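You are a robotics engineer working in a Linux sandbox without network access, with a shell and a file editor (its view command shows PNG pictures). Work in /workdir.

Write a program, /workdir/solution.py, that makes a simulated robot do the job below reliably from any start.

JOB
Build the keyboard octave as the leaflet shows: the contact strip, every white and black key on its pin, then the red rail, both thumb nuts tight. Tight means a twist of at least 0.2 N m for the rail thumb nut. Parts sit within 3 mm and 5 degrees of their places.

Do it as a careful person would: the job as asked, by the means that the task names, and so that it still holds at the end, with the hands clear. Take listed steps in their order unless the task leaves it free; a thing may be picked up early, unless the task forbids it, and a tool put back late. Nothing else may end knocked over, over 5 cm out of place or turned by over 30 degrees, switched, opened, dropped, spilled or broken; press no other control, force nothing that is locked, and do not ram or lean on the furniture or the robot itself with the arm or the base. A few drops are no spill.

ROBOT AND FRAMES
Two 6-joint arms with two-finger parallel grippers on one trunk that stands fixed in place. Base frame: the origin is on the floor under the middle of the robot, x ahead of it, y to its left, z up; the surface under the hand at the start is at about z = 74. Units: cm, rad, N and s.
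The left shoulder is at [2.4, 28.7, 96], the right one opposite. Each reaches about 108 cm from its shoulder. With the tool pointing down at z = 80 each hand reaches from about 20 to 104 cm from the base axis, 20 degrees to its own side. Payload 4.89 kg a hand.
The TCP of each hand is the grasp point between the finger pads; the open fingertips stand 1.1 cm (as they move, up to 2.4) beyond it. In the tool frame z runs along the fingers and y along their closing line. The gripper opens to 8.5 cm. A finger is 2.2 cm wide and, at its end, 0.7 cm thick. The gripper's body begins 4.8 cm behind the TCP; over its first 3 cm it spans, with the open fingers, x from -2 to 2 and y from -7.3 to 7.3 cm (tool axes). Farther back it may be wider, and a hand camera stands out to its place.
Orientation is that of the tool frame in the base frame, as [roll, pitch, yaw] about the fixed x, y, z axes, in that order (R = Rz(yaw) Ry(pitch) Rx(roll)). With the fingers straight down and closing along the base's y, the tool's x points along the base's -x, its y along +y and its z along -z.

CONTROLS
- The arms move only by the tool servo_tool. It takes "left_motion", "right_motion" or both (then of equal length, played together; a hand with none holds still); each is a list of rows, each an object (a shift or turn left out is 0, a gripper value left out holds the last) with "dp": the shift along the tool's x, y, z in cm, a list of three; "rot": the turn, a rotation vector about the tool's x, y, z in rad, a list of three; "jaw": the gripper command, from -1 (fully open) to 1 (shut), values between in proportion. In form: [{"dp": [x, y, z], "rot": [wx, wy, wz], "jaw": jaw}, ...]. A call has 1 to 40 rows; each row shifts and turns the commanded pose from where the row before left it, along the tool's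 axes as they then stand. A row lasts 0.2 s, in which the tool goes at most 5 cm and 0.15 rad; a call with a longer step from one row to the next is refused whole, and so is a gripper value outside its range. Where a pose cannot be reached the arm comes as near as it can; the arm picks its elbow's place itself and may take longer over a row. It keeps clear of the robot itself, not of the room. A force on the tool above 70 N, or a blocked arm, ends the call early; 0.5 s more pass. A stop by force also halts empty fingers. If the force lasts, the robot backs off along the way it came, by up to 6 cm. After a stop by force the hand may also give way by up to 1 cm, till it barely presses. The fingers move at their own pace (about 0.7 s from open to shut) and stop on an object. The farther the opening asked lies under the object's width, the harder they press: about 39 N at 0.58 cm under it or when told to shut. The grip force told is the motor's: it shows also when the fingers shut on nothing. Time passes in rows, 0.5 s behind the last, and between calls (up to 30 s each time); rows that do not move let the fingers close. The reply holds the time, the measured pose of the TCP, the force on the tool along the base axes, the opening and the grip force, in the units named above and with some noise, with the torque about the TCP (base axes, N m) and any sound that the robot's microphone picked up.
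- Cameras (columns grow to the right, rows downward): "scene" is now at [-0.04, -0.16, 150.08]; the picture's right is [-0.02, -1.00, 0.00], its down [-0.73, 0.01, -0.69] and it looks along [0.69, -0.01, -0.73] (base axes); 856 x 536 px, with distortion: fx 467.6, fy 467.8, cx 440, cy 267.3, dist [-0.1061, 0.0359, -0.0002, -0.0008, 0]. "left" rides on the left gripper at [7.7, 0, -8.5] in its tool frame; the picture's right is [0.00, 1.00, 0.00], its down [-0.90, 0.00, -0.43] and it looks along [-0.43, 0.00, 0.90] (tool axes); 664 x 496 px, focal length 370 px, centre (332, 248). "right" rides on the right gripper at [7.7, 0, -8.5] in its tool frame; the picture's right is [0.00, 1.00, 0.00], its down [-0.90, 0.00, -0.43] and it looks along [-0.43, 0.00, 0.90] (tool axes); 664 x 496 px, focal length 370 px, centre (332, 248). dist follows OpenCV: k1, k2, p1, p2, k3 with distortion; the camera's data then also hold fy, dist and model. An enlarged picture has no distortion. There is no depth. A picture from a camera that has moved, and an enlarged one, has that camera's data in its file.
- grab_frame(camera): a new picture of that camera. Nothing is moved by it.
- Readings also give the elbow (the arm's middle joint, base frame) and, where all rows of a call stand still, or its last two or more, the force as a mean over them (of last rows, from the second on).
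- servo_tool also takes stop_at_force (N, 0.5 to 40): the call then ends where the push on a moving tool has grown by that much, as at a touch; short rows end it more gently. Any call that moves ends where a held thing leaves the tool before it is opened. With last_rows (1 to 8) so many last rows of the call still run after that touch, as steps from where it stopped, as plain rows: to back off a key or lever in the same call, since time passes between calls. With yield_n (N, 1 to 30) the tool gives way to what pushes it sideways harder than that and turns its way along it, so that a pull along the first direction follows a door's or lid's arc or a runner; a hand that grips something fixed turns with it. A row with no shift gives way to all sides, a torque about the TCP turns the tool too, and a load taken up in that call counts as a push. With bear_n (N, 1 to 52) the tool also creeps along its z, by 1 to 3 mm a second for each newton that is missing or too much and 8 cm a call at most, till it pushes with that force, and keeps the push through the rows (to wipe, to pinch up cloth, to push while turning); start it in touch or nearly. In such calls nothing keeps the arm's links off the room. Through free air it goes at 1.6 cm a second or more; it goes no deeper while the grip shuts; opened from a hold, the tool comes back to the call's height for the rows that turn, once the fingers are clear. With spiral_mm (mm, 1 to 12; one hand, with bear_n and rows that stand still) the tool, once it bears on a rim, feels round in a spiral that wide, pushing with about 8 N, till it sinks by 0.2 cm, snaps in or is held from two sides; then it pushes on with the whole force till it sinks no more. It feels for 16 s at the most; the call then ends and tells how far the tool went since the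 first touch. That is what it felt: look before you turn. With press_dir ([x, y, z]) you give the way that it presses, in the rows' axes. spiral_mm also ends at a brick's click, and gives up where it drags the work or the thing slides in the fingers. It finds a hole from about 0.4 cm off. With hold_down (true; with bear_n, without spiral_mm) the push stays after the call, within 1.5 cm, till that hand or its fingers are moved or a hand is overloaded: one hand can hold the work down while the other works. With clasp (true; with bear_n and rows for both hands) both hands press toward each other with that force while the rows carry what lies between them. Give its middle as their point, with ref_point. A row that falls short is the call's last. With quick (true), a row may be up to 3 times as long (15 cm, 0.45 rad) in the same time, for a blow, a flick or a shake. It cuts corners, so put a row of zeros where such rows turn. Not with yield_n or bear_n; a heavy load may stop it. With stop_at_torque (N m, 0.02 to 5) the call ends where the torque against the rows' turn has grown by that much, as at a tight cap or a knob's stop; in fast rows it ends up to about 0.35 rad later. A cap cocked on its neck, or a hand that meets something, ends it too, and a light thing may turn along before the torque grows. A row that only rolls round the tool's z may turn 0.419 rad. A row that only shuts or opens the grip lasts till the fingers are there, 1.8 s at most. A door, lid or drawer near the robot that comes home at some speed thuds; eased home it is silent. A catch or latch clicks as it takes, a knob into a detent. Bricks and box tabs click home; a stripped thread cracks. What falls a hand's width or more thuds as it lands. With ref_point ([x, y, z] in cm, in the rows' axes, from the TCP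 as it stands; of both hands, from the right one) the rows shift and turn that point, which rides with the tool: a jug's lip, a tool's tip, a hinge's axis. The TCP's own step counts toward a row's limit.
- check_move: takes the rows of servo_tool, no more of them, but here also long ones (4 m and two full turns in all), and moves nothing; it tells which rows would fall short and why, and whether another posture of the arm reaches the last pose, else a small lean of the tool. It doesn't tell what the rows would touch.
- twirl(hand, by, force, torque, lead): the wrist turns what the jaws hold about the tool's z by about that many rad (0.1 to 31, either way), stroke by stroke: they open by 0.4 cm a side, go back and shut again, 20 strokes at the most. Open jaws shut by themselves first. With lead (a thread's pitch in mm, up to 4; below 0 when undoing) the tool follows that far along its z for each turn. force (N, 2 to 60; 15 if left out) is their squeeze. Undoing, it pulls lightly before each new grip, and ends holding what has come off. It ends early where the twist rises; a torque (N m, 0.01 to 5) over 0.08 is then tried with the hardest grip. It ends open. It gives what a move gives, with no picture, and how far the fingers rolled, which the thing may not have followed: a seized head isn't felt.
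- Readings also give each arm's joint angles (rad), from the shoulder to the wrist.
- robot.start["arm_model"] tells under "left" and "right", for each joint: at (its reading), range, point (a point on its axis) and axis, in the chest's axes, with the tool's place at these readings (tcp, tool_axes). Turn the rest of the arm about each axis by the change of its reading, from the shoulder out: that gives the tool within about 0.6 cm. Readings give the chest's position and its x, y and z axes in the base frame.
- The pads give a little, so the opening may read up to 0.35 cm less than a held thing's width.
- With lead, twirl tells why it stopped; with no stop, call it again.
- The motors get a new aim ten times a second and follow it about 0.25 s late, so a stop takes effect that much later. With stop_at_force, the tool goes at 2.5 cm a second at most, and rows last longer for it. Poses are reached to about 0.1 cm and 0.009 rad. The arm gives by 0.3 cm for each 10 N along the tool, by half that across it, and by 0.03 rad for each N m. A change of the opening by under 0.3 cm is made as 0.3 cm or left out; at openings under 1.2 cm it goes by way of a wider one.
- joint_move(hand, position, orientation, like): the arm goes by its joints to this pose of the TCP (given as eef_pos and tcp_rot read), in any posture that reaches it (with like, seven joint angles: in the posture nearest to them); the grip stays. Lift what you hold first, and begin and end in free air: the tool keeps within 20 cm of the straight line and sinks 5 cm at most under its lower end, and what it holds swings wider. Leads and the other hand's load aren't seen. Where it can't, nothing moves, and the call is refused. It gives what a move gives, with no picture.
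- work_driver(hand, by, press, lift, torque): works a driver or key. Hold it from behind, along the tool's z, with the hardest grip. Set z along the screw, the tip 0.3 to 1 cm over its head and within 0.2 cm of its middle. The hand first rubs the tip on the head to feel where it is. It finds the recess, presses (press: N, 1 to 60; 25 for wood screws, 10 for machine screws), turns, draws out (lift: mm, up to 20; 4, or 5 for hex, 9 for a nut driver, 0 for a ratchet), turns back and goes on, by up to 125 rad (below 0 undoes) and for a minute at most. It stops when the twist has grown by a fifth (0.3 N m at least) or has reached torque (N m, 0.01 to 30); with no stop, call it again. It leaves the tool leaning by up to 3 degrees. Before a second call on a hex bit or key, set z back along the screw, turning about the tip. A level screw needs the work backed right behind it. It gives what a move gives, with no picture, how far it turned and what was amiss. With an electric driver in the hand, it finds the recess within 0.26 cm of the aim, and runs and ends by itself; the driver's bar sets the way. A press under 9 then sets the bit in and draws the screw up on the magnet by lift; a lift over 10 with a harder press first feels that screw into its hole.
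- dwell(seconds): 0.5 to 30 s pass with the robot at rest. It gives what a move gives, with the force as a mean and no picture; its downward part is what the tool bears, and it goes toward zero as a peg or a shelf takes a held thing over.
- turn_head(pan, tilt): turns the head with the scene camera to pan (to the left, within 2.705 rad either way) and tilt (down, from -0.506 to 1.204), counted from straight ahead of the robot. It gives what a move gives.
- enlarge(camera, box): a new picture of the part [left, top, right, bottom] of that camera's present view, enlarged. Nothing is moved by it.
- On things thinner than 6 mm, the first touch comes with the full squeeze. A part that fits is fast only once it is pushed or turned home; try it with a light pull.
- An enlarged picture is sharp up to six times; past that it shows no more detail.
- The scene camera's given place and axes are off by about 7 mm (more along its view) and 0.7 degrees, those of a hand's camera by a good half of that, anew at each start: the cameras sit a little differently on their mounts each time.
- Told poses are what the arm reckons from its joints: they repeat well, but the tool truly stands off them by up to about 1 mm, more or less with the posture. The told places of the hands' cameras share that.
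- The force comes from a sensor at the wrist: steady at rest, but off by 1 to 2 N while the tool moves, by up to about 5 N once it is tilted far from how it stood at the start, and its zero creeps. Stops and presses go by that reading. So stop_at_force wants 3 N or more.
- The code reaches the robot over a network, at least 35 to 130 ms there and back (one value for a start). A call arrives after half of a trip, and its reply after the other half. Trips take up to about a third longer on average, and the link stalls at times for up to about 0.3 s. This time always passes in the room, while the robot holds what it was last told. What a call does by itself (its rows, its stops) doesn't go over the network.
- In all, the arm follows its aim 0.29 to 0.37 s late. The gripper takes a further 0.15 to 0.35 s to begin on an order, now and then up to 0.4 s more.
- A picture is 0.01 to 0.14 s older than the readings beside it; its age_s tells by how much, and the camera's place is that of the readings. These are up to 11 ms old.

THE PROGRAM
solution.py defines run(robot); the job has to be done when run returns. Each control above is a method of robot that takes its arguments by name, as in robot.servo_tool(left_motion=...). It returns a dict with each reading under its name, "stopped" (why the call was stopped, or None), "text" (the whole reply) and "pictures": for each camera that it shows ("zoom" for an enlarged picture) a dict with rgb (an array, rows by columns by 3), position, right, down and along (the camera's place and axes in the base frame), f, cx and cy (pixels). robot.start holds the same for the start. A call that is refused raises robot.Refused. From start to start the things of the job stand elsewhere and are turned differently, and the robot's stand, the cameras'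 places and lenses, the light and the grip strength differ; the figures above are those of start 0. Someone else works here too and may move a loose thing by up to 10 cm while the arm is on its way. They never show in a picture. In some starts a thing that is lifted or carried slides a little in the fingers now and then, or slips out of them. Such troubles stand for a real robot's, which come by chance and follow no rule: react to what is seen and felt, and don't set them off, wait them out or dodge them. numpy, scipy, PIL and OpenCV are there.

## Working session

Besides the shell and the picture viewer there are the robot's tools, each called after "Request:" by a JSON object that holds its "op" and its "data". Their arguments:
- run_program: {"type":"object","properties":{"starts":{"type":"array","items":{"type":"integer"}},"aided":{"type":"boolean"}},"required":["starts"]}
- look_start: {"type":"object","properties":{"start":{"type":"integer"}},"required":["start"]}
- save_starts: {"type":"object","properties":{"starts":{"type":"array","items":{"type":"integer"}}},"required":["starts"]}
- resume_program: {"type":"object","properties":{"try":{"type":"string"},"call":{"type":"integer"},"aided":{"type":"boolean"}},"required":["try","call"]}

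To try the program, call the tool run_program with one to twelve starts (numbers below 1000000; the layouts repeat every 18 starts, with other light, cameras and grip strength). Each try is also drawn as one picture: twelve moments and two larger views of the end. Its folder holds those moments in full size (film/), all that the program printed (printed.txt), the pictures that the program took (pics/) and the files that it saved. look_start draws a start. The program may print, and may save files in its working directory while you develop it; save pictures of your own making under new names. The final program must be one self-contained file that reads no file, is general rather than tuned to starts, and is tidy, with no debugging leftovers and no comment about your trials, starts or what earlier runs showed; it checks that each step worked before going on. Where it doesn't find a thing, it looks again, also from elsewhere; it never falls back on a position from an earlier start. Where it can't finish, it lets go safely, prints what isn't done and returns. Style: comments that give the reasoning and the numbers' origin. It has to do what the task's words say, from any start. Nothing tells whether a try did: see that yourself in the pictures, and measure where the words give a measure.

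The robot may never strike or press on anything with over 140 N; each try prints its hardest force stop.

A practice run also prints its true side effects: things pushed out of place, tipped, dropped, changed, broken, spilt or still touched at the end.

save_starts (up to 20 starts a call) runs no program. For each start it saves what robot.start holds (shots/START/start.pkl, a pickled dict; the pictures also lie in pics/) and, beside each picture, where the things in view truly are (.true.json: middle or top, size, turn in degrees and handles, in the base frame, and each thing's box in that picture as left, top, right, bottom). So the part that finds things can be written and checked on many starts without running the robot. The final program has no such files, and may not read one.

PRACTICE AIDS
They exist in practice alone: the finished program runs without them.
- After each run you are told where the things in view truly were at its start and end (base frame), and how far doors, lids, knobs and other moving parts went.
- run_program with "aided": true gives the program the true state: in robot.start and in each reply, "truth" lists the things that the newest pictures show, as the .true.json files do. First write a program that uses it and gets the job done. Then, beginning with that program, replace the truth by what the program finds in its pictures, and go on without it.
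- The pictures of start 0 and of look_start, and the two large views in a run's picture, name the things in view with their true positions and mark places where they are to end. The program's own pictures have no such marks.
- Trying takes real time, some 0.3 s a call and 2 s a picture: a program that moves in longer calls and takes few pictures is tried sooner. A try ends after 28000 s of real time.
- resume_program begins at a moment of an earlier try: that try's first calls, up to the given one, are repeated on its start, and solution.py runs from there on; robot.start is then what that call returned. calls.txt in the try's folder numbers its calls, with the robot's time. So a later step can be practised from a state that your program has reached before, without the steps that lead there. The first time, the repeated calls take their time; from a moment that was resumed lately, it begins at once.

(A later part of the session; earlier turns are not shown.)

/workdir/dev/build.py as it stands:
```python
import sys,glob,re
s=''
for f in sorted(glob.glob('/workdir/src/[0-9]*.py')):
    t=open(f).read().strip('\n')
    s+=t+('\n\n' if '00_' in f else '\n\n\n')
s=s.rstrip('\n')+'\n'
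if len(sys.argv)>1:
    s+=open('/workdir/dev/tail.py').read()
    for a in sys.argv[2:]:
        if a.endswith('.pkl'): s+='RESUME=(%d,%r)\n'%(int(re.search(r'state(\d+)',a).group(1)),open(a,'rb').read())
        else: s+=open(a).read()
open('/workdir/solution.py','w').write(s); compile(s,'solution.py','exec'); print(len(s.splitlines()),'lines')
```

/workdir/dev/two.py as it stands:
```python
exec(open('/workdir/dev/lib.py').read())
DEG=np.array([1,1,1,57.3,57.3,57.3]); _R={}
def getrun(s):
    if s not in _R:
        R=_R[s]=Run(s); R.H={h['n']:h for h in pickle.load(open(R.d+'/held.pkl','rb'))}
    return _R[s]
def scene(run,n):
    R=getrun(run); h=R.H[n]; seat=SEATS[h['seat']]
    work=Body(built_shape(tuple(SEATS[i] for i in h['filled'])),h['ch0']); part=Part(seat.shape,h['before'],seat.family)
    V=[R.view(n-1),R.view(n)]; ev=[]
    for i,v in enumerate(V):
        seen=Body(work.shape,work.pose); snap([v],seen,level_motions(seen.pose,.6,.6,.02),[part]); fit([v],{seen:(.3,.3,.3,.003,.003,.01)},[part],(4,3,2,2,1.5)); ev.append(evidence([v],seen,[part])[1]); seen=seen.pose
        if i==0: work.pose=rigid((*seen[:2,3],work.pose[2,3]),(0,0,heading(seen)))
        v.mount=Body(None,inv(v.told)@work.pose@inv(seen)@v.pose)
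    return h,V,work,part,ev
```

```bash
cd /workdir; cat src/40_vision.py src/45_find.py
```

```text
# ----------------------------------------------------------------------------
# Vision. Colour templates propose where parts lie; their shapes are then fitted
# to the edges in one or more pictures, which gives poses to about half a mm.
# ----------------------------------------------------------------------------

USUAL_MAT = (4.4, 4.7, 4.9)     # the mat's log colour at the cameras' usual exposure
FAINT, STRONG = 0.035, 0.2      # contrast per pixel: just above the grain, and a plain edge


class View:
    """A picture without distortion, and the hands that may stand in its way.
    The camera's mount is a Body, so that a fit can correct it like any other."""

    def __init__(self, picture, mount, hands=()):
        axes = np.column_stack([picture["right"], picture["down"], picture["along"]])
        self.told = rigid(picture["position"], Rotation.from_matrix(axes).as_rotvec())
        self.mount, self.hands = mount, list(hands)
        self.focal = picture["f"]
        self.centre = np.array([picture["cx"], picture["cy"]]) - 0.5    # pixel middles are whole numbers
        self.size = np.array(picture["rgb"].shape[1::-1])
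        # In logarithms a contrast is the same in any light; the 25 keeps the grain of dark areas down.
        self.image = np.log(cv2.GaussianBlur(picture["rgb"].astype(np.float32), (0, 0), 0.7) + 25)
        # Colours are counted from the blue mat's, which takes out exposure and colour cast.
        sample = self.image[::4, ::4].reshape(-1, 3)
        mat = sample[(sample[:, 2] - sample[:, 0] > 0.25) & (sample[:, 2] > sample[:, 1] + 0.05)]
        self.image -= np.median(mat, 0) if len(mat) > 200 else np.float32(USUAL_MAT)

    @property
    def pose(self):
        return self.told @ self.mount.pose

    def project(self, points):
        seen = carry(inv(self.pose), points)
        return seen[..., :2] / np.maximum(seen[..., 2:], 0.1) * self.focal + self.centre

    def colours(self, pixels):
        pixels = pixels.astype(np.float32)
        return cv2.remap(self.image, pixels[..., 0], pixels[..., 1], cv2.INTER_LINEAR,
                         borderMode=cv2.BORDER_REPLICATE)

    def sees(self, points, bodies=()):
        pixels = self.project(points)
        seen = ((pixels > 3) & (pixels < self.size - 4)).all(1)
        for body in [*self.hands, *bodies]:
            back = inv(body.pose)
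            local, eye = carry(back, points[seen]), carry(back, self.pose[:3, 3])
            # Only lines that pass through the body's bounding sphere need the exact test.
            near = norm(np.cross(unit(local - eye), body.shape.middle - eye), axis=1) < body.shape.radius
            if near.any():
                seen[np.flatnonzero(seen)[near]] = ~body.shape.hides(local[near], eye)
        return seen


class Outline:
    """The edges of a body that a view shows."""

    def __init__(self, view, body, others=()):
        self.view, self.body, shape = view, body, body.shape
        toward = carry(inv(body.pose), view.pose[:3, 3]) - shape.points
        front, other_front = (toward * shape.faces).sum(1) > 0, (toward * shape.others).sum(1) > 0
        rim = front != other_front
        flattest = 0.95 if shape.glossy else 0.6    # cosine of the least bend that shows
        crease = front & other_front & (shape.is_mark | ((shape.faces * shape.others).sum(1) < flattest))
        chosen = np.flatnonzero(rim | crease)
        chosen = chosen[view.sees(carry(body.pose, shape.points[chosen]), [body, *others])]
        # The two edges of a face seen edge-on cannot be told apart. Of a matt
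        # face the rim shows; a glossy one mirrors what is beyond, so its crease does.
        pixels, shows = view.project(carry(body.pose, shape.points[chosen])), (crease if shape.glossy else rim)[chosen]
        chosen = chosen[shows | (KDTree(pixels[shows]).query(pixels)[0] > 3.5)]
        self.points, self.steps = shape.points[chosen], shape.steps[chosen]
        self.outward = (shape.faces + shape.others)[chosen]
        self.is_rim, self.is_mark = rim[chosen], shape.is_mark[chosen]

    def measure(self, reach):
        """The contrast across each edge point, in half pixels out to the reach
        on both sides, and how the point shifts with the body's and the camera's pose."""
        view, pose = self.view, self.body.pose
        self.pixels = view.project(carry(pose, self.points))
        along = view.project(carry(pose, self.points + self.steps)) - self.pixels
        self.length, along = norm(along, axis=1), unit(along)
        across = along[:, ::-1] * [1, -1]
        outward = view.project(carry(pose, self.points + 0.1 * self.outward)) - self.pixels
        across *= np.where((across * outward).sum(1) < 0, -1, 1)[:, None]
        line = self.pixels[:, None] + np.arange(-reach - 1, reach + 1.1, 0.5)[:, None] * across[:, None]
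        width = np.minimum(self.length / 3, 1.5)[:, None, None] * along[:, None]
        self.profile = sum(view.colours(line + k * width) for k in (-1, 0, 1)) / 3
        self.contrast = norm(self.profile[:, 2:] - self.profile[:, :-2], axis=2)

        relative = inv(view.pose) @ pose
        seen = carry(relative, self.points)
        slope = np.c_[across, -(across * seen[:, :2]).sum(1) / seen[:, 2]] * view.focal / seen[:, 2:]
        own = slope @ relative[:3, :3]
        self.by_body = np.c_[own, np.cross(self.points, own)]
        self.by_mount = -np.c_[slope, np.cross(seen, slope)]
        return self

    def offsets(self, reach):
        """Pixels from each edge point to the best edge near it, and that edge's weight."""
        contrast, plain = self.measure(reach).contrast[:, 1:-1], np.exp(self.profile)
        # The logarithm would pull a blurred edge toward its dark side, so it is located in plain brightness.
        slope = norm(plain[:, 2:] - plain[:, :-2], axis=2)
        before, here, after = slope[:, :-2], slope[:, 1:-1], slope[:, 2:]
        distance = np.arange(-reach, reach + 0.1, 0.5)
        merit = ((here >= before) & (here > after) & (contrast > FAINT)) * np.minimum(contrast, STRONG)
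        best = np.arange(len(here)), (merit * np.exp(-0.5 * (distance / (0.6 * reach)) ** 2)).argmax(1)
        bend = np.minimum(before[best] - 2 * here[best] + after[best], -1e-6)
        offset = distance[best[1]] + 0.25 * np.clip((before[best] - after[best]) / bend, -1, 1)
        return offset, merit[best] / STRONG * np.minimum(self.length / 3, 1)


def outlines(views, bodies, others=()):
    found = [Outline(view, body, [b for b in [*bodies, *others] if b is not body])
             for view in views for body in bodies]
    return [outline for outline in found if len(outline.points)]


def fit(views, slack, others=(), reaches=(6, 4, 3, 2, 2)):
    """Shift bodies (and camera mounts) until their edges lie on the pictures'.
    slack maps each to the uncertainty of its present pose: 3 shifts, 3 turns."""
    column = {body: slice(6 * i, 6 * i + 6) for i, body in enumerate(slack)}
    expected = {body: body.pose for body in slack}
    stiffness = np.concatenate(list(slack.values())) ** -2.0
    for turn, reach in enumerate(reaches):
        if turn % 3 == 0:
            lines = outlines(views, [body for body in slack if body.shape], others)
        if not lines:
            return
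        slopes, offsets, weights = [], [], []
        for line in lines:
            offset, weight = line.offsets(reach)
            slope = np.zeros((len(offset), len(stiffness)))
            for body, by_it in ((line.body, line.by_body), (line.view.mount, line.by_mount)):
                if body in column:
                    slope[:, column[body]] = by_it
            slopes.append(slope), offsets.append(offset), weights.append(weight)
        slope, offset, weight = map(np.concatenate, (slopes, offsets, weights))
        drift = np.concatenate([difference(expected[body], body.pose) for body in slack])
        change = np.zeros(len(stiffness))
        for _ in range(5):      # reweighted least squares: stray edges count ever less
            weighted = slope.T * weight / (1 + ((slope @ change - offset) / (0.3 * reach)) ** 2)
            change = np.linalg.solve(weighted @ slope + np.diag(stiffness), weighted @ offset - stiffness * drift)
        for body in slack:
            body.pose = shifted(body.pose, change[column[body]])


def snap(views, body, motions, others=(), likeness=None):
    """Give the body the one of these small motions (rows of shift and turn in its
    own axes) that puts most of its outline on edges and its own colour inside."""
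    total = np.zeros(len(motions))
    for line in outlines(views, [body], others):
        shifts = line.measure(1).by_body @ motions.T
        reach = int(np.clip(abs(shifts).max(), 2, 70))
        contrast = np.minimum(line.measure(reach).contrast, STRONG)
        # An edge counts from up to three pixels away, ever less, so that none falls between two motions.
        gain = np.max([cv2.dilate(contrast, np.ones((1, 2 * k + 1))) * (1 - k / 8) for k in range(1, 7)], 0)
        gain *= np.where(line.is_rim | line.is_mark, 1, 0.4)[:, None]
        if likeness:
            gain += 0.005 * line.is_rim[:, None] * np.cumsum(likeness(line.profile[:, 1:-1]) - 0.5, axis=1)
        index = np.clip(np.rint(2 * (shifts + reach)).astype(int) + 1, 0, gain.shape[1] - 1)
        total += line.length @ np.take_along_axis(gain, index, 1)
    body.pose = shifted(body.pose, motions[total.argmax()])


def level_motions(pose, along, across, turn):
    """A grid of level shifts and turns about the vertical, in the pose's axes."""
    up = pose[2, :3]
    side = unit(np.cross(up, [1, 0, 0]))
    grid = box(*(np.linspace(-span, span, n) for span, n in ((along, 13), (across, 15), (turn, 13))))
    return np.c_[grid[:, :2] @ [np.cross(side, up), side], grid[:, 2:] * up]



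def looseness(pose, shift, rise, turn, tilt):
    """Uncertainties along and about the level and the vertical, in a pose's own axes."""
    upright = abs(pose[2, :3]) > 0.7
    return np.r_[np.where(upright, rise, shift), np.where(upright, turn, tilt)]

@dataclass(eq=False)
class Family:
    """Parts of one colour and size. hue turns red, green and blue into a number
    that ramp spans from the surroundings' value to the parts' own; each probe is
    an (x, y) on a part followed by one beside it. Parts are gripped at one of the
    stations along them (the best first), with the fingertips depth below their top.
    symmetry is how many turns about the vertical leave a part the same."""
    name: str
    shapes: tuple
    hue: callable
    ramp: tuple
    probes: list
    stations: tuple = (0,)
    depth: float = 0.75
    symmetry: int = 1

    def likeness(self, colours):
        return np.clip((self.hue(*np.moveaxis(colours, -1, 0)) - self.ramp[0]) / np.diff(self.ramp)[0], 0, 1)


def bar_probes(stations, beside, end):
    return ([(x, 0, x, side * beside) for x in stations for side in (-1, 1)]
            + [(side * (end - 0.8), 0, side * (end + 1.8), 0) for side in (-1, 1, -1, 1)])


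# Counted from the mat, log colours are about: white (1.05, 0.75, 0.5), wood (0.8, 0.4, 0.05),
# black (-0.7, -1, -1.2), green (-0.4, 0, -0.6), red (0.7, -0.7, -1) and brass (0.6, 0, -0.9).
WHITES = Family("white key", (RIGHT_NOTCHED, TWICE_NOTCHED, LEFT_NOTCHED),
                lambda r, g, b: np.minimum(b - 1.5 * np.maximum(r - b - 0.55, 0), r - 0.3), (0.05, 0.3),
                bar_probes(range(-6, 7, 2), 2.6, 7.5), stations=(1, -0.6, 2.6, 4.2, -5))
BLACKS = Family("black key", (BLACK_KEY,), lambda r, g, b: -np.maximum(r - 0.2, b + 0.3), (0.1, 0.5),
                bar_probes(range(-4, 5, 2), 2.6, 5.05), stations=(0, -1.6, 1, -3.2, 4),
                depth=1.65)     # below its taper, on which it would roll by up to 5 degrees
STRIPS = Family("contact strip", (STRIP,), lambda r, g, b: g - 0.6 * r - 0.4 * b, (0.05, 0.2),
                [(side * 8.8, y, side * x, 4 * y) for side in (-1, 1) for x in (8.8, 11) for y in (-0.5, 0.5)],
                stations=(0, 2, -2), depth=0.55, symmetry=2)
RAILS = Family("rail", (RAIL,), lambda r, g, b: r - g, (0.45, 0.7), bar_probes(range(-8, 9, 4), 2.3, 11),
               stations=(0, 1.2, -1.2, 3, -3, 5, -5, 7, -7), symmetry=2)
NUTS = Family("thumb nut", (NUT,), lambda r, g, b: np.minimum(g - b, r - g + 0.3), (0.45, 0.7),
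              [(0.7 * x, 0.7 * y, 2.4 * x, 2.4 * y) for x, y, _ in circle(0, 0, 0, 1, 8)], depth=1.1, symmetry=8)
# The chassis' plate mirrors the room, bright or dark; it shows as a rectangle that is not blue.
PLATES = Family("chassis", (CHASSIS,), lambda r, g, b: np.maximum(abs(g - r), abs(b - g)), (0.08, 0.18),
                [(7 * side, y, 9.5 * side, y) for side in (-1, 1) for y in (-7, -2.5, 2.5, 7)]
                + [(x, 10.5 * side, x, 12.5 * side) for side in (-1, 1) for x in (-6, -3, 0, 3)])


@dataclass(eq=False)
class Part(Body):
    family: Family

    @property
    def axis(self):
        """A pose in the part's middle that has its heading and pitch, but no roll."""
        return rigid(self.middle, (0, 0, heading(self.pose))) @ rot_y(-np.arcsin(self.pose[2, 0]))

    @property
    def roll(self):
        return np.arctan2(self.pose[2, 1], self.pose[2, 2])

    @property
    def quarter(self):
        """Which of its long faces is up: 0 for the top, else in quarter turns from there."""
        return round(self.roll / (np.pi / 2))


CELL = 0.25     # of the maps that pictures are turned into


def map_points(area, height, cell=CELL):
    """Points of a level grid over area = (x from, x to, y from, y to)."""
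    x, y = np.meshgrid(np.arange(*area[:2], cell), np.arange(*area[2:], cell))
    return np.dstack([x, y, np.full(x.shape, height)])


def proposals(view, family, area, height):
    """Level poses at which the family's probes answer well, as (answer, pose), the best first."""
    points, coarse = map_points(area, height), map_points(area, height, 4 * CELL)
    size = points.shape[1::-1]
    seen = view.sees(coarse.reshape(-1, 3)).reshape(coarse.shape[:2])
    seen = cv2.resize(seen.astype(np.float32), size) > 0.5
    hue = cv2.GaussianBlur(family.likeness(view.colours(view.project(points))), (0, 0), 0.8)
    margin = int(14 / CELL)
    hue = np.pad(np.where(seen, hue, 0.3), margin, constant_values=0.3)    # hidden: no verdict
    probes = np.reshape(family.probes, (-1, 2, 2))
    best, best_yaw = np.zeros(seen.shape, np.float32), np.zeros(seen.shape)
    for yaw in [0] if family is NUTS else np.radians(np.arange(0, 180, 4)):
        cells = np.rint(probes @ rot_z(yaw)[:2, :2].T / CELL).astype(int) + margin
        answer = 0
        for pair in cells:
            on, beside = (hue[j:j + size[1], i:i + size[0]] for i, j in pair)
            answer = answer + on - beside
        answer = cv2.blur(answer / len(cells), (3, 3)) * seen
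        best_yaw[answer > best] = yaw
        best = np.maximum(best, answer)
    found = []
    while best.max() > 0.3 and len(found) < 20:
        # A sure answer is a plateau; take its middle.
        _, patches = cv2.connectedComponents((best > best.max() - 0.02).astype(np.uint8))
        patch = patches == patches.flat[best.argmax()]
        cell = np.argwhere(patch)[norm(points[patch] - points[patch].mean(0), axis=1).argmin()]
        pose = rigid(points[tuple(cell)], (0, 0, best_yaw[tuple(cell)]))
        found.append((best.max(), pose))
        local = abs(carry(inv(pose), points))
        best[patch | ((local[..., 0] < family.shapes[0].radius + 1) & (local[..., 1] < 1.8))] = 0
    return found


def evidence(views, body, others=()):
    """How well the pictures bear a body out: a sum over its edges for comparing
    guesses, and the share of its rim that lies on an edge."""
    total, backed, rim = 0.0, 0.0, 0.0
    for line in outlines(views, [body], others):
        offset, weight = line.offsets(1.5)
        clear = np.minimum(line.contrast[:, 2:-2].max(1) / STRONG, 1) * (weight > 0) * np.exp(-(offset / 1.5) ** 2)
        # Rims and holes have to show; a crease between two faces may be too faint.
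        total += line.length @ np.where(line.is_rim | line.is_mark, clear - 0.3, 0.5 * clear - 0.05)
        backed += (line.length * line.is_rim) @ (clear > 0.25)
        rim += line.length @ line.is_rim
    return total, backed / max(rim, 30)


def pocket_evidence(view, key, others):
    """A white key's head is hollow underneath, which tells its bottom from its top:
    the pocket is 0.1 to 0.2 darker than the tail, the top of the head is not."""
    pocket, tail = (carry(key.pose, box(x, (-0.3, 0.3), [0])) for x in ((-6, -5, -4), (-2, -1, 0)))
    facing = unit(view.pose[:3, 3] - pocket[0]) @ -key.pose[:3, 2]
    if facing < 0.15 or not view.sees(np.r_[pocket, tail], others).all():
        return 0.0
    darker = np.diff(view.colours(view.project(np.array([pocket, tail]))).mean((1, 2)))[0]
    return 100 * np.clip(darker / 0.05 - 1, -1, 1)


def meeting_point(eyes, points):
    """The point nearest to the lines of sight from the eyes through the points."""
    across = [np.eye(3) - np.outer(ray, ray) for ray in unit(np.subtract(points, eyes))]
    return np.linalg.solve(sum(across), sum(a @ eye for a, eye in zip(across, eyes)))


def triangulate(views, part, others, span, likeness):
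    """Match the part to each view by itself, then put it where the lines of sight meet."""
    ends = []
    for view in views:
        seen = Body(part.shape, part.pose)
        snap([view], seen, level_motions(seen.pose, *span), others, likeness)
        fit([view], {seen: looseness(seen.pose, 1, 0.3, 0.1, 0.02)}, others, reaches=(3, 2, 2))
        ends.append(carry(seen.pose, part.shape.middle + [(-3, 0, 0), (3, 0, 0)]))
    back, front = (meeting_point([view.pose[:3, 3] for view in views], points) for points in zip(*ends))
    pose = rigid(turn=np.cross(part.pose[:3, 0], unit(front - back)) * (part.family is not NUTS)) @ part.pose
    part.pose = rigid((back + front) / 2 - carry(pose, part.shape.middle)) @ pose


def rest_on(floor, views, part, others, span, likeness):
    """Slide the part along the line of sight until it lies at that height, and match it to both views at once."""
    sight = sum(unit(view.pose[:3, 3] - part.middle) for view in views)
    part.pose = rigid(sight / sight[2] * (floor - part.lowest)) @ part.pose
    snap(views, part, level_motions(part.pose, *span), others, likeness)


def core(part):
    """Points well inside a part."""
    return carry(part.pose, 0.6 * part.shape.hull + 0.4 * part.shape.middle)


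def colour_share(views, part):
    """How much of a part shows its family's colour. Grey domes cover most of the strip, so it is let off."""
    shares = [part.family.likeness(view.colours(view.project(core(part))[None])) for view in views]
    return 1.0 if part.family is STRIPS else np.mean(shares)


def merit(views, part, others):
    """The evidence for a part, less what is unlikely about its place, roll and colour."""
    if sum((other.shape.gap(carry(inv(other.pose), core(part))) < -0.1).mean() for other in others) > 0.2:
        return -np.inf      # it has settled on edges of things that are known already
    # Any three long edges look much alike, and a key seldom rests on an edge.
    weight = (1 - 0.2 * np.sin(2 * part.roll) ** 2) * (1 + colour_share(views, part)) / 2
    pocket = sum(pocket_evidence(view, part, others) for view in views if part.family is WHITES)
    return evidence(views, part, others)[0] * weight + pocket


def attitudes(family, count):
    """Ways to lie along an axis, as (yaw, roll). A nut lies on either face, or stands on its rim."""
    if family is NUTS:
        return [(0, 0), (0, np.pi)] + [(yaw, np.pi / 2) for yaw in np.arange(12) * np.pi / 6]
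    if family.symmetry > 1:
        return [(0, 0)]
    return [(yaw, roll) for yaw in (0, np.pi) for roll in np.arange(count) * 2 * np.pi / count]


def identify(views, family, shapes, axis, others, floors):
    """The kind and pose that best explain two views near a rough axis, or None. A wide search in quarter
    turns comes first, then narrower ones in twelfths, each about the best so far, until one fits well."""
    merits = {}
    for count, span, likeness, starts in ((4, (2, 1.5, 0.25), family.likeness, [None, *floors]),
                                          (12, (0.9, 0.8, 0.06), None, [None]),
                                          (12, (1.2, 1.2, 0.2), family.likeness, [None]),
                                          (12, (0.6, 0.6, 0.1), None, [None])):
        for shape, (yaw, roll), floor in itertools.product(shapes, attitudes(family, count), starts):
            part = Part(shape, axis @ rot_z(yaw) @ rot_x(roll) @ rigid(-shape.middle), family)
            if floor is None:
                triangulate(views, part, others, span, likeness)
            else:
                rest_on(floor, views, part, others, span, likeness)
            fit(views, {part: [1, 1, 1, 0.15, 0.1, 0.1]}, others)
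            merits[part] = merit(views, part, others)
        best = max(merits, key=merits.get)
        axis, backed = best.axis, evidence(views, best, others)[1]
        if count > 4 and backed > 0.85:
            break
    return best if merits[best] > 0 and backed > 0.65 and colour_share(views, best) > 0.5 else None


def blueness(colours):
    """1 where the hue is the mat's, in light or shadow."""
    return (abs(np.diff(colours)) < 0.13).all(-1).astype(np.uint8)


def find_mat(view, area, height):
    """The middle of the blue mat, which parts may cut into several patches."""
    blue = blueness(view.colours(view.project(map_points(area, height))))
    patches = cv2.findContours(cv2.erode(blue, np.ones((5, 5))), cv2.RETR_EXTERNAL, cv2.CHAIN_APPROX_NONE)[0]
    patches = [patch for patch in patches if cv2.contourArea(patch) * CELL ** 2 > 150]
    if not patches:
        raise Trouble("the mat is not in view")
    return np.array(cv2.minAreaRect(np.vstack(patches))[0]) * CELL + area[::2]


def find_chassis(view, shape, area, height, rise=0.01):
    """The chassis, at that height give or take the rise; a rectangle alone leaves open which way round."""
    guesses = [Body(shape, pose @ rot_z(yaw))
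               for _, pose in proposals(view, PLATES, area, height)[:3] for yaw in (0, np.pi)]
    for guess in guesses:
        snap([view], guess, level_motions(guess.pose, 2, 2, 0.1))
        fit([view], {guess: looseness(guess.pose, 1, rise, 0.1, 0.001)}, reaches=(5, 4, 3, 2, 2))
    best = max(guesses, key=lambda guess: evidence([view], guess)[0], default=None)
    if best is None or evidence([view], best)[1] < 0.55:
        raise Trouble("the chassis is not in view")
    return best


def calibrate(views, chassis):
    """Find a hand camera's mount and the chassis together, from several views."""
    mount, corners = views[0].mount, CHASSIS.solids[0]
    mount.pose, apparent = np.eye(4), []
    for view in views:
        # The errors of two views add up to as much as 2.5 cm, also in distance.
        guesses = [Body(CHASSIS, raised(chassis.pose, height)) for height in (-1, 0, 1)]
        for guess in guesses:
            snap([view], guess, level_motions(guess.pose, 2.5, 2.5, 0.04))
            snap([view], guess, level_motions(guess.pose, 0.6, 0.6, 0.02))
            fit([view], {guess: [1, 1, 1, 0.02, 0.02, 0.05]}, reaches=(6, 4, 3, 2, 2))
        best = max(guesses, key=lambda guess: evidence([view], guess)[0])
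        apparent.append(carry(inv(view.pose) @ best.pose, corners))
    slack = {chassis: np.array([1, 1, 0.02, 0.0003, 0.0003, 0.05]), mount: np.array([0.4] * 3 + [0.007] * 3)}

    def misses(change):
        seen = [carry(inv(view.told @ shifted(mount.pose, change[6:])) @ shifted(chassis.pose, change[:6]), corners)
                for view in views]
        return np.r_[np.ravel(np.subtract(seen, apparent)) / 0.15, change / np.concatenate(list(slack.values()))]

    for body, change in zip(slack, np.split(least_squares(misses, np.zeros(12), loss="soft_l1").x, 2)):
        body.pose = shifted(body.pose, change)
    fit(views, slack, reaches=(4, 3, 2, 2, 2, 2))
    if min(evidence([view], chassis)[1] for view in views) < 0.77:
        raise Trouble("a hand camera's views of the chassis do not agree")


def calibrate_head(wide, enlarged, chassis, seen):
    """Find the head camera's mount on the chassis, whose middle it showed at another point."""
    wide.mount.pose = rigid(turn=np.cross(*unit(carry(inv(wide.told), [seen, chassis.middle]))))
    for view in (wide, enlarged):
        fit([view], {view.mount: (0.7, 0.7, 1.5, 0.012, 0.012, 0.012), Body(chassis.shape, chassis.pose): [1e-4] * 6})
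    if evidence([enlarged], chassis)[1] < 0.7:
        raise Trouble("the head's view of the chassis does not agree with the hands'")


def apparent(view, work, others):
    """Where one view shows the chassis, its own errors and all; None if not near its place."""
    seen = Body(work.shape, work.pose)
    snap([view], seen, level_motions(seen.pose, 0.6, 0.6, 0.02), others)
    fit([view], {seen: (0.3, 0.3, 0.3, 0.003, 0.003, 0.01)}, others, (4, 3, 2, 2, 1.5))
    return seen.pose if evidence([view], seen, others)[1] > 0.6 else None


def find_in_fingers(views, part, tool, grip, others):
    """The pose of a held part. The pads keep it square, but it may slide or tip between them."""
    slip = difference(tool, part.pose @ grip.pose) * (1, 0, 1, 0, 1, 0)
    kept, slid = (Body(part.shape, shifted(tool, slip) @ inv(grip.pose)) for _ in range(2))
    x, y, z = grip.pose[:3, :3].T       # the tool's axes in the part's
    wide = box(np.linspace(-1.5, 1.5, 21), np.linspace(-1.2, 1.2, 17), np.linspace(-0.3, 0.3, 25))
    near = box(np.linspace(-0.3, 0.3, 7), np.linspace(-0.2, 0.2, 9), [0])
    snap(views, slid, np.c_[wide[:, :2] @ [x, z], wide[:, 2:] * y], others)
    # One view tells little of a small part's depth, so the grip's own counts for much there.
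    slack = np.r_[np.where(abs(z) > 0.7, 0.03, 0.3), np.where(abs(y) > 0.7, 0.02, 0.005)]
    for guess in (kept, slid):
        snap(views, guess, np.c_[near @ [x, y, z], 0 * near], others)
        fit(views, {guess: slack}, others, (4, 3, 2, 2, 1.5))
    best = slid if evidence(views, slid, others)[0] > 1.05 * evidence(views, kept, others)[0] + 10 else kept
    if evidence(views, best, others)[1] < 0.5:
        raise Trouble(f"the {part.family.name} in the hand does not look right")
    return best.pose
```

```bash
cd /workdir; export OMP_NUM_THREADS=1; python dev/build.py && python dev/names.py; awk 'length>120{print FILENAME": "FNR": "length}' src/*; cat dev/lib.py; cat dev/tail.py; cat dev/t_id.py
```

```text
1749 lines
unused local x in peg
unused local y in peg
unused local radius in peg
unused local sides in peg
unused local face in __init__
unused local other in __init__
unused local half in hand_shape
unused local side in hand_shape
unused local bodies in outlines
unused local others in outlines
unused local expected in fit
unused local contrast in snap
unused local beside in bar_probes
unused local end in bar_probes
unused local g in lambda
unused local g in lambda
unused local b in lambda
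unused local count in attitudes
unused local shape in find_chassis
unused local self in open_seats
unused local family in open_seats
unused local family in known
unused local self in explains
unused local most_slant in picks
unused local grip in picks
unused local far in picks
unused local tool in release_height
unused local width in release_height
unused local side in way_in
unused local arm in suiting
unused local x in sweep
unused local y in sweep
unused local z in sweep
unused local filled in undone
unused local tight in undone
unused globals {'STUD_Y', 'key_seat', 'run', '_'}
unused methods []
long [(910, 125), (1033, 125), (1216, 122), (1359, 125), (1390, 123), (1525, 121), (1749, 121)]
src/50_bench.py: 33: 125
src/55_grips.py: 28: 125
src/55_grips.py: 211: 122
src/60_job.py: 113: 125
src/60_job.py: 144: 123
src/60_job.py: 279: 121
src/60_job.py: 503: 121
import sys,glob,time
sys.path.insert(0,'/workdir/dev')
for f in sorted(glob.glob('/workdir/src/[1-9]*.py')): exec(compile(open(f).read(),f,'exec'))
from data import *
from mont import mont
np.set_printoptions(precision=3,suppress=True,linewidth=150)
def mkview(e,mount=None):
    hands=[hand_at(e['pose'],e['opening'],False)] if e.get('pose') is not None else []
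    v=View(e['pic'],mount or Body(None,np.eye(4)),hands); v.rgb=e['pic']['rgb']; return v
def draw(v,bodies,scale=1.0,others=(),crop=None,hand=False,text=None):
    rgb=getattr(v,'rgb',None)
    if rgb is None: rgb=np.clip(np.exp(v.image)-25,0,255)
    im=cv2.resize((255*(rgb/255.)**.75).astype(np.uint8),None,fx=scale,fy=scale,interpolation=cv2.INTER_CUBIC)
    def dots(uv,col):
        for u in uv:
            if abs(u).max()<5000: cv2.circle(im,tuple((((u+.5)*scale-.5)*16).astype(int)),13,col,-1,cv2.LINE_AA,4)
    for l in outlines([v],bodies,others):
        off,w=l.offsets(2); ok=(w>0)&(abs(off)<1.2)
        dots(l.pixels[ok],(0,255,0)); dots(l.pixels[~ok],(255,0,0))
    if hand:
        for h in v.hands: dots(v.project(carry(h.pose,h.shape.points)),(255,255,0))
    if crop is not None:
        c=((v.project(bodies[0].middle)+.5)*scale).astype(int); im=np.pad(im,((crop,crop),(crop,crop),(0,0)))
        c=np.clip(c,0,np.array(im.shape[1::-1])-2*crop); im=im[c[1]:c[1]+2*crop,c[0]:c[0]+2*crop].copy()
    if text: cv2.putText(im,text,(4,16),0,.5,(255,255,0),1,cv2.LINE_AA)
    return im
def chassis_true(L):
    t=[t for t in L[0]['truth'] if 'strip' in t['name']][0]['centre']
    return np.array([t[0]-4,t[1]-25.5,75.65])
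exec(open('/workdir/dev/rp.py').read())


# ============================ DEV TAIL ============================
import pickle as _pk, time as _time, os as _os
np.set_printoptions(precision=2,suppress=True,linewidth=150)
_LOG=open('trace.txt','w'); _ST={'n':0,'clock':0,'truth':{}}
def _t(*a): print('[%d %.0f]'%(_ST['n'],_ST['clock']),*a,file=_LOG,flush=True)
LIMIT=2100
class _Proxy:
    def __init__(s,r): s._r=r; s.start=r.start; s.Refused=r.Refused; s.calls=[]
    def __getattr__(s,name):
        f=getattr(s._r,name)
        def g(**k):
            _ST['n']+=1
            if _ST['clock']>LIMIT: raise SystemError('dev time limit')
            try: r=f(**k)
            except Exception as e: _t('REFUSED',name,e); raise
            _ST['clock']=r.get('clock',_ST['clock'])
            s.calls.append((_ST['n'],name,k,{a:b for a,b in r.items() if a not in('pictures','truth')}))
            if r.get('truth'): _ST['truth']=r['truth']
            if r.get('stopped'):
                h='left' if 'left_motion' in k else 'right'
                _t('   stop',r['stopped'][11:75],r[h+'_eef_pos'],r[h+'_force'])
            if 'heard' in r.get('text','') or 'sound' in r.get('text',''): _t('   SOUND',[l for l in r['text'].splitlines() if 'heard' in l or 'sound' in l])
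            return r
        return g
_vi=View.__init__
def _vinit(s,p,m,h=()): _vi(s,p,m,h); s.rgb=p['rgb']; s.n=_ST['n']; _ST['view']=s
View.__init__=_vinit
def _draw(v,bodies,name,others=(),scale=1.5):
    im=cv2.resize((255*(v.rgb/255.)**.75).astype(np.uint8),None,fx=scale,fy=scale,interpolation=cv2.INTER_CUBIC)
    for l in outlines([v],bodies,others):
        off,w=l.offsets(2); ok=(w>0)&(abs(off)<1.2)
        for uv,col in ((l.pixels[ok],(0,255,0)),(l.pixels[~ok],(255,0,0))):
            for u in uv:
                if abs(u).max()<5000: cv2.circle(im,tuple((((u+.5)*scale-.5)*16).astype(int)),13,col,-1,cv2.LINE_AA,4)
    cv2.imwrite('o%03d_%s.jpg'%(v.n,name),im[...,::-1])
def _gd(pick):
    g=pick.grip.pose; t=carry(g,[0,0,tip_reach(pick.grip.width)])
    return '%s x%.1f z%.2f lean%.2f fl%d sl%.2f pl%.2f w%.2f'%(pick.arm.name[0],t[0],t[2],np.arcsin(g[0,2]),g[0,0]>0,pick.slant,pick.play,pick.grip.width)
def _pd(p): return '%s%s %s h%.0f r%.0f p%.0f'%(p.family.name,p.family.shapes.index(p.shape),p.middle,np.degrees(heading(p.pose)),np.degrees(p.roll),np.degrees(np.arcsin(p.pose[2,0])))
def _wrap(name,before=None,after=None):
    f=getattr(Job,name)
    def g(s,*a,**k):
        c=before(s,*a,**k) if before else None; r=None
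        try:
            r=f(s,*a,**k); return r
        except Trouble as e:
            _t('  !',name,e); raise
        finally:
            if after:
                try: after(s,c,r,*a,**k)
                except Exception as e: _t('trace failed',name,repr(e))
    setattr(Job,name,g)
def _near(p):
    T=_ST['truth'] or []
    if not len(T): return ''
    t=min(T,key=lambda t:norm(np.array(t['centre'])-p.middle)); return 'true %s %s yaw%s tilt%s'%(t['name'][:12],t['centre'],t['yaw'],t['tilt'])
def _a_bench(s,c,r):
    _t('bench',s.bench.chassis.pose[:3,3],'%.3f'%heading(s.bench.chassis.pose),s.bench.mat.pose[:3,3],[difference(np.eye(4),a.mount.pose)*[1,1,1,57,57,57] for a in s.arms],difference(np.eye(4),s.head.pose)*[1,1,1,57,57,57])
_wrap('find_bench',None,_a_bench)
def _a_insp(s,c,r,fam,spot):
    new=[p for p in s.bench.loose if p not in c]
    _t('inspect',fam.name,spot[:2,3],'->',[(_pd(p),_near(p)) for p in new])
_wrap('inspect',lambda s,*a:list(s.bench.loose),_a_insp)
_wrap('survey',lambda s,f:_t('survey',f.name),lambda s,c,r,f:_t(' missing',[s.bench.missing(k) for k in STEPS],'mat',s.bench.mat.pose[:3,3]))
_wrap('sweep',lambda s:_t('SWEEP'))
def _b_take(s,pick): _t('take',_pd(pick.part),_gd(pick)); return pick.part.pose
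def _a_take(s,c,r,pick):
    _t('  took: refit',difference(c,pick.part.pose)*[1,1,1,57,57,57],'open %.2f'%pick.arm.opening,'off',difference(pick.pose,pick.arm.pose)*[1,1,1,57,57,57],_near(pick.part))
_wrap('take',_b_take,_a_take)
_fif=find_in_fingers
def find_in_fingers(views,part,tool,grip,others):
    _ST['ml']=dict(views=views,before=part.pose,tool=tool,grip=grip.pose,n=_ST['n']); return _fif(views,part,tool,grip,others)
def _a_ml(s,c,r,arm):
    m=_ST.pop('ml'); V=m['views']; W=s.bench.work(); seat,place=_ST['seat']; P=inv(s.bench.chassis.pose)@arm.load.pose; D=[1,1,1,57,57,57]
    _t('  load',difference(inv(s.grip.pose),arm.held)*D,'ev',np.array([evidence([v],arm.load,[W])[1] for v in V]+[evidence([v],W,[arm.load])[1] for v in V]),'REL',np.r_[P[:3,3]-place[:3,3],rotvec(P@inv(place))]*D,'ch',s.bench.chassis.pose[:2,3],'%.1f'%np.degrees(heading(W.pose)),'open %.2f'%arm.opening,_near(arm.load)[-32:])
    _ST.setdefault('held',[]).append(dict(n=m['n'],before=m['before'],tool=m['tool'],grip=m['grip'],after=arm.load.pose,seat=SEATS.index(seat),place=place,filled=[SEATS.index(x) for x in s.bench.filled],ch0=c,ch=W.pose,arm=arm.name))
_wrap('measure_load',lambda s,arm:s.bench.chassis.pose,_a_ml)
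_wrap('insert',lambda s,arm,seat,place:(_t('insert',seat.name,place[:3,3]),_ST.update(seat=(seat,place))))
_wrap('press_home',None,lambda s,c,r,arm,seat,tool:_t('  pressed %.2f'%r))
_wrap('put_down',lambda s,arm,v:_t('put_down',arm.name))
_wrap('turn_over',lambda s,v,a,b,p:_t('turn_over',_gd(a),'|',_gd(b),p[:3,3]))
_wrap('recover',lambda s:_t('recover'))
_wrap('screw_down',lambda s,seat:_t('screw',seat.name))
_tw=Arm.twist
def _twist(a,axis):
    r=_tw(a,axis); _t('  twist %.3f'%r,'open %.2f'%a.opening,a.reply[a.name+'_force']); return r
Arm.twist=_twist
_wrap('sound_chassis',lambda s:s.bench.chassis.pose[:3,3],lambda s,c,r:_t('sounded',c,s.bench.chassis.pose[:3,3]))
_wrap('go'); _wrap('follow_chassis',None,lambda s,c,r,v:_t('  chassis',s.bench.chassis.pose[:2,3]))
_ns=Job.next_step
def _next(s):
    if s.bench is not None:
        enc=lambda b:(b.pose,)+((STEPS.index(b.family),b.family.shapes.index(b.shape)) if isinstance(b,Part) else ())
        _pk.dump(dict(head=s.head.pose,mounts=[a.mount.pose for a in s.arms],chassis=s.bench.chassis.pose,mat=s.bench.mat.pose,loose=[enc(p) for p in s.bench.loose],
            filled=[SEATS.index(x) for x in s.bench.filled],tight=[SEATS.index(x) for x in s.bench.tight],doubted=[(STEPS.index(f),p) for f,p in s.doubted],model=s.robot.start['arm_model']),open('state%03d.pkl'%_ST['n'],'wb'))
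        _t('state saved; filled',len(s.bench.filled))
    return _ns(s)
Job.next_step=_next
RESUME=None
_ji=Job.__init__
def _jinit(s,robot):
    if RESUME:
        d=_pk.loads(RESUME[1]); _ST['n']=RESUME[0]; robot.start=dict(robot.start); robot.start['arm_model']=d['model']
    _ji(s,robot)
    if RESUME:
        s.head.pose=d['head']; s.scene=View(robot.grab_frame(camera='scene')['pictures']['scene'],s.head)
        for a,m in zip(s.arms,d['mounts']): a.mount.pose=m
        s.bench=B=Bench(Body(CHASSIS,d['chassis']),Body(MAT,d['mat']))
        B.loose=[Part(STEPS[f].shapes[k],p,STEPS[f]) for p,f,k in d['loose']]; B.filled=[SEATS[i] for i in d['filled']]; B.tight=[SEATS[i] for i in d['tight']]
        s.doubted=[(STEPS[f],p) for f,p in d['doubted']]
Job.__init__=_jinit
_run=run
def run(robot):
    P=_Proxy(robot)
    try: _run(P)
    finally:
        _t('END'); _pk.dump(P.calls,open('calls.pkl','wb')); _pk.dump(_ST.get('held'),open('held.pkl','wb'))
exec(open('/workdir/dev/two.py').read())
import sys
FAM={f.name:f for f in STEPS}
class FakeJob(Job):
    def __init__(s,bench,views): s.bench=bench; s.views=list(views); s.doubted=[]
    def nearest_arm(s,p):
        class A: side=1; radial=lambda s,p:0.
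        return A()
    def hand_view(s,*a,**k): return s.views.pop(0)
def replay(c):
    R=getrun(c['run']); B=R.bench(c['n']); fam=FAM[c['family']]
    later=[int(f.split('state')[-1][:-4]) for f in glob.glob(R.d+'/state*.pkl')]; later=[k for k in later if k>=c['n']]
    if later and not B.loose: B.loose=R.bench(min(later)).loose[:0]
    B.loose=[p for p in B.loose if not(p.family is fam and norm(p.middle[:2]-c['spot'])<3)]
    B.filled=[s for s in B.filled if not(s.family is fam is NUTS and norm(B.in_seat(s).middle[:2]-c['spot'])<2)]
    V=[R.view(k) for k in c['shots']]; J=FakeJob(B,V); before=list(B.loose)
    p=np.r_[c['spot'],0]; z=TABLE_Z+2.3 if not B.is_over_chassis(p) else B.chassis.pose[2,3]+3.5
    x=R.pose(c['shots'][0],R.cam[c['shots'][0]])[0]
    t=time.process_time(); J.inspect(fam,rigid((*c['spot'],z),(0,0,heading(x)))); t=time.process_time()-t
    new=[p for p in B.loose if p not in before]
    return (new[0] if new else None),V,B,t
_id=identify; LAST={}
def identify(v,f,sh,a,o,fl):
    r=_id(v,f,sh,a,o,fl); LAST['b']=r and round(evidence(v,r,o)[1],2); LAST['a']=r and round(float(np.mean([f.likeness(w.colours(w.project(carry(r.pose,.6*r.shape.hull+.4*r.shape.middle))[None])) for w in v])),2); return r
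def pd(p): return p and '%s%s %s h%.0f r%.0f p%.0f'%(p.family.name,p.family.shapes.index(p.shape),p.middle.round(2),np.degrees(heading(p.pose)),np.degrees(p.roll),np.degrees(np.arcsin(p.pose[2,0])))
if __name__=='__main__':
    C=pickle.load(open(sys.argv[1],'rb')); kind=sys.argv[2]; k,m=int(sys.argv[3]),int(sys.argv[4]); only=len(sys.argv)>5
    good=0;tt=[];BK={}
    for c in [c for c in C if kind in c['family']][k::m]:
        wasok=c['est'] and norm(c['est'][1]-c['true'][1])<.45 and not('nut' in c['family'] and c['true'][3]>20)
        if only and wasok: continue
        p,V,B,t=replay(c); tt.append(t)
        ok=p and c['true'] and norm(p.middle-c['true'][1])<.45 and abs(np.degrees(np.arccos(p.pose[2,2]))-c['true'][3])<8
        if ok and wasok and p.family.symmetry==1: ok=abs(wrap(heading(p.pose)-np.radians(c['est'][2])))<.1 and c['est'][0]==pd(p)[:len(c['est'][0])]
        good+=bool(ok)
        if ok: BK.setdefault(c['family'],[]).append((LAST['b'],LAST['a']))
        if not ok or not wasok: print('OK ' if ok else '?? ',c['run'],c['n'],c['spot'],'|',pd(p),LAST,'| was',c['est'] and c['est'][1:],'| true',c['true'] and c['true'][1:],flush=True)
    print('good',good,'of',len(tt),'time',np.mean(tt),np.max(tt))
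    for f,b in BK.items(): b=np.array(b); print(f,len(b),'backed',np.sort(b[:,0])[:6],'alike',np.sort(b[:,1])[:4])
```

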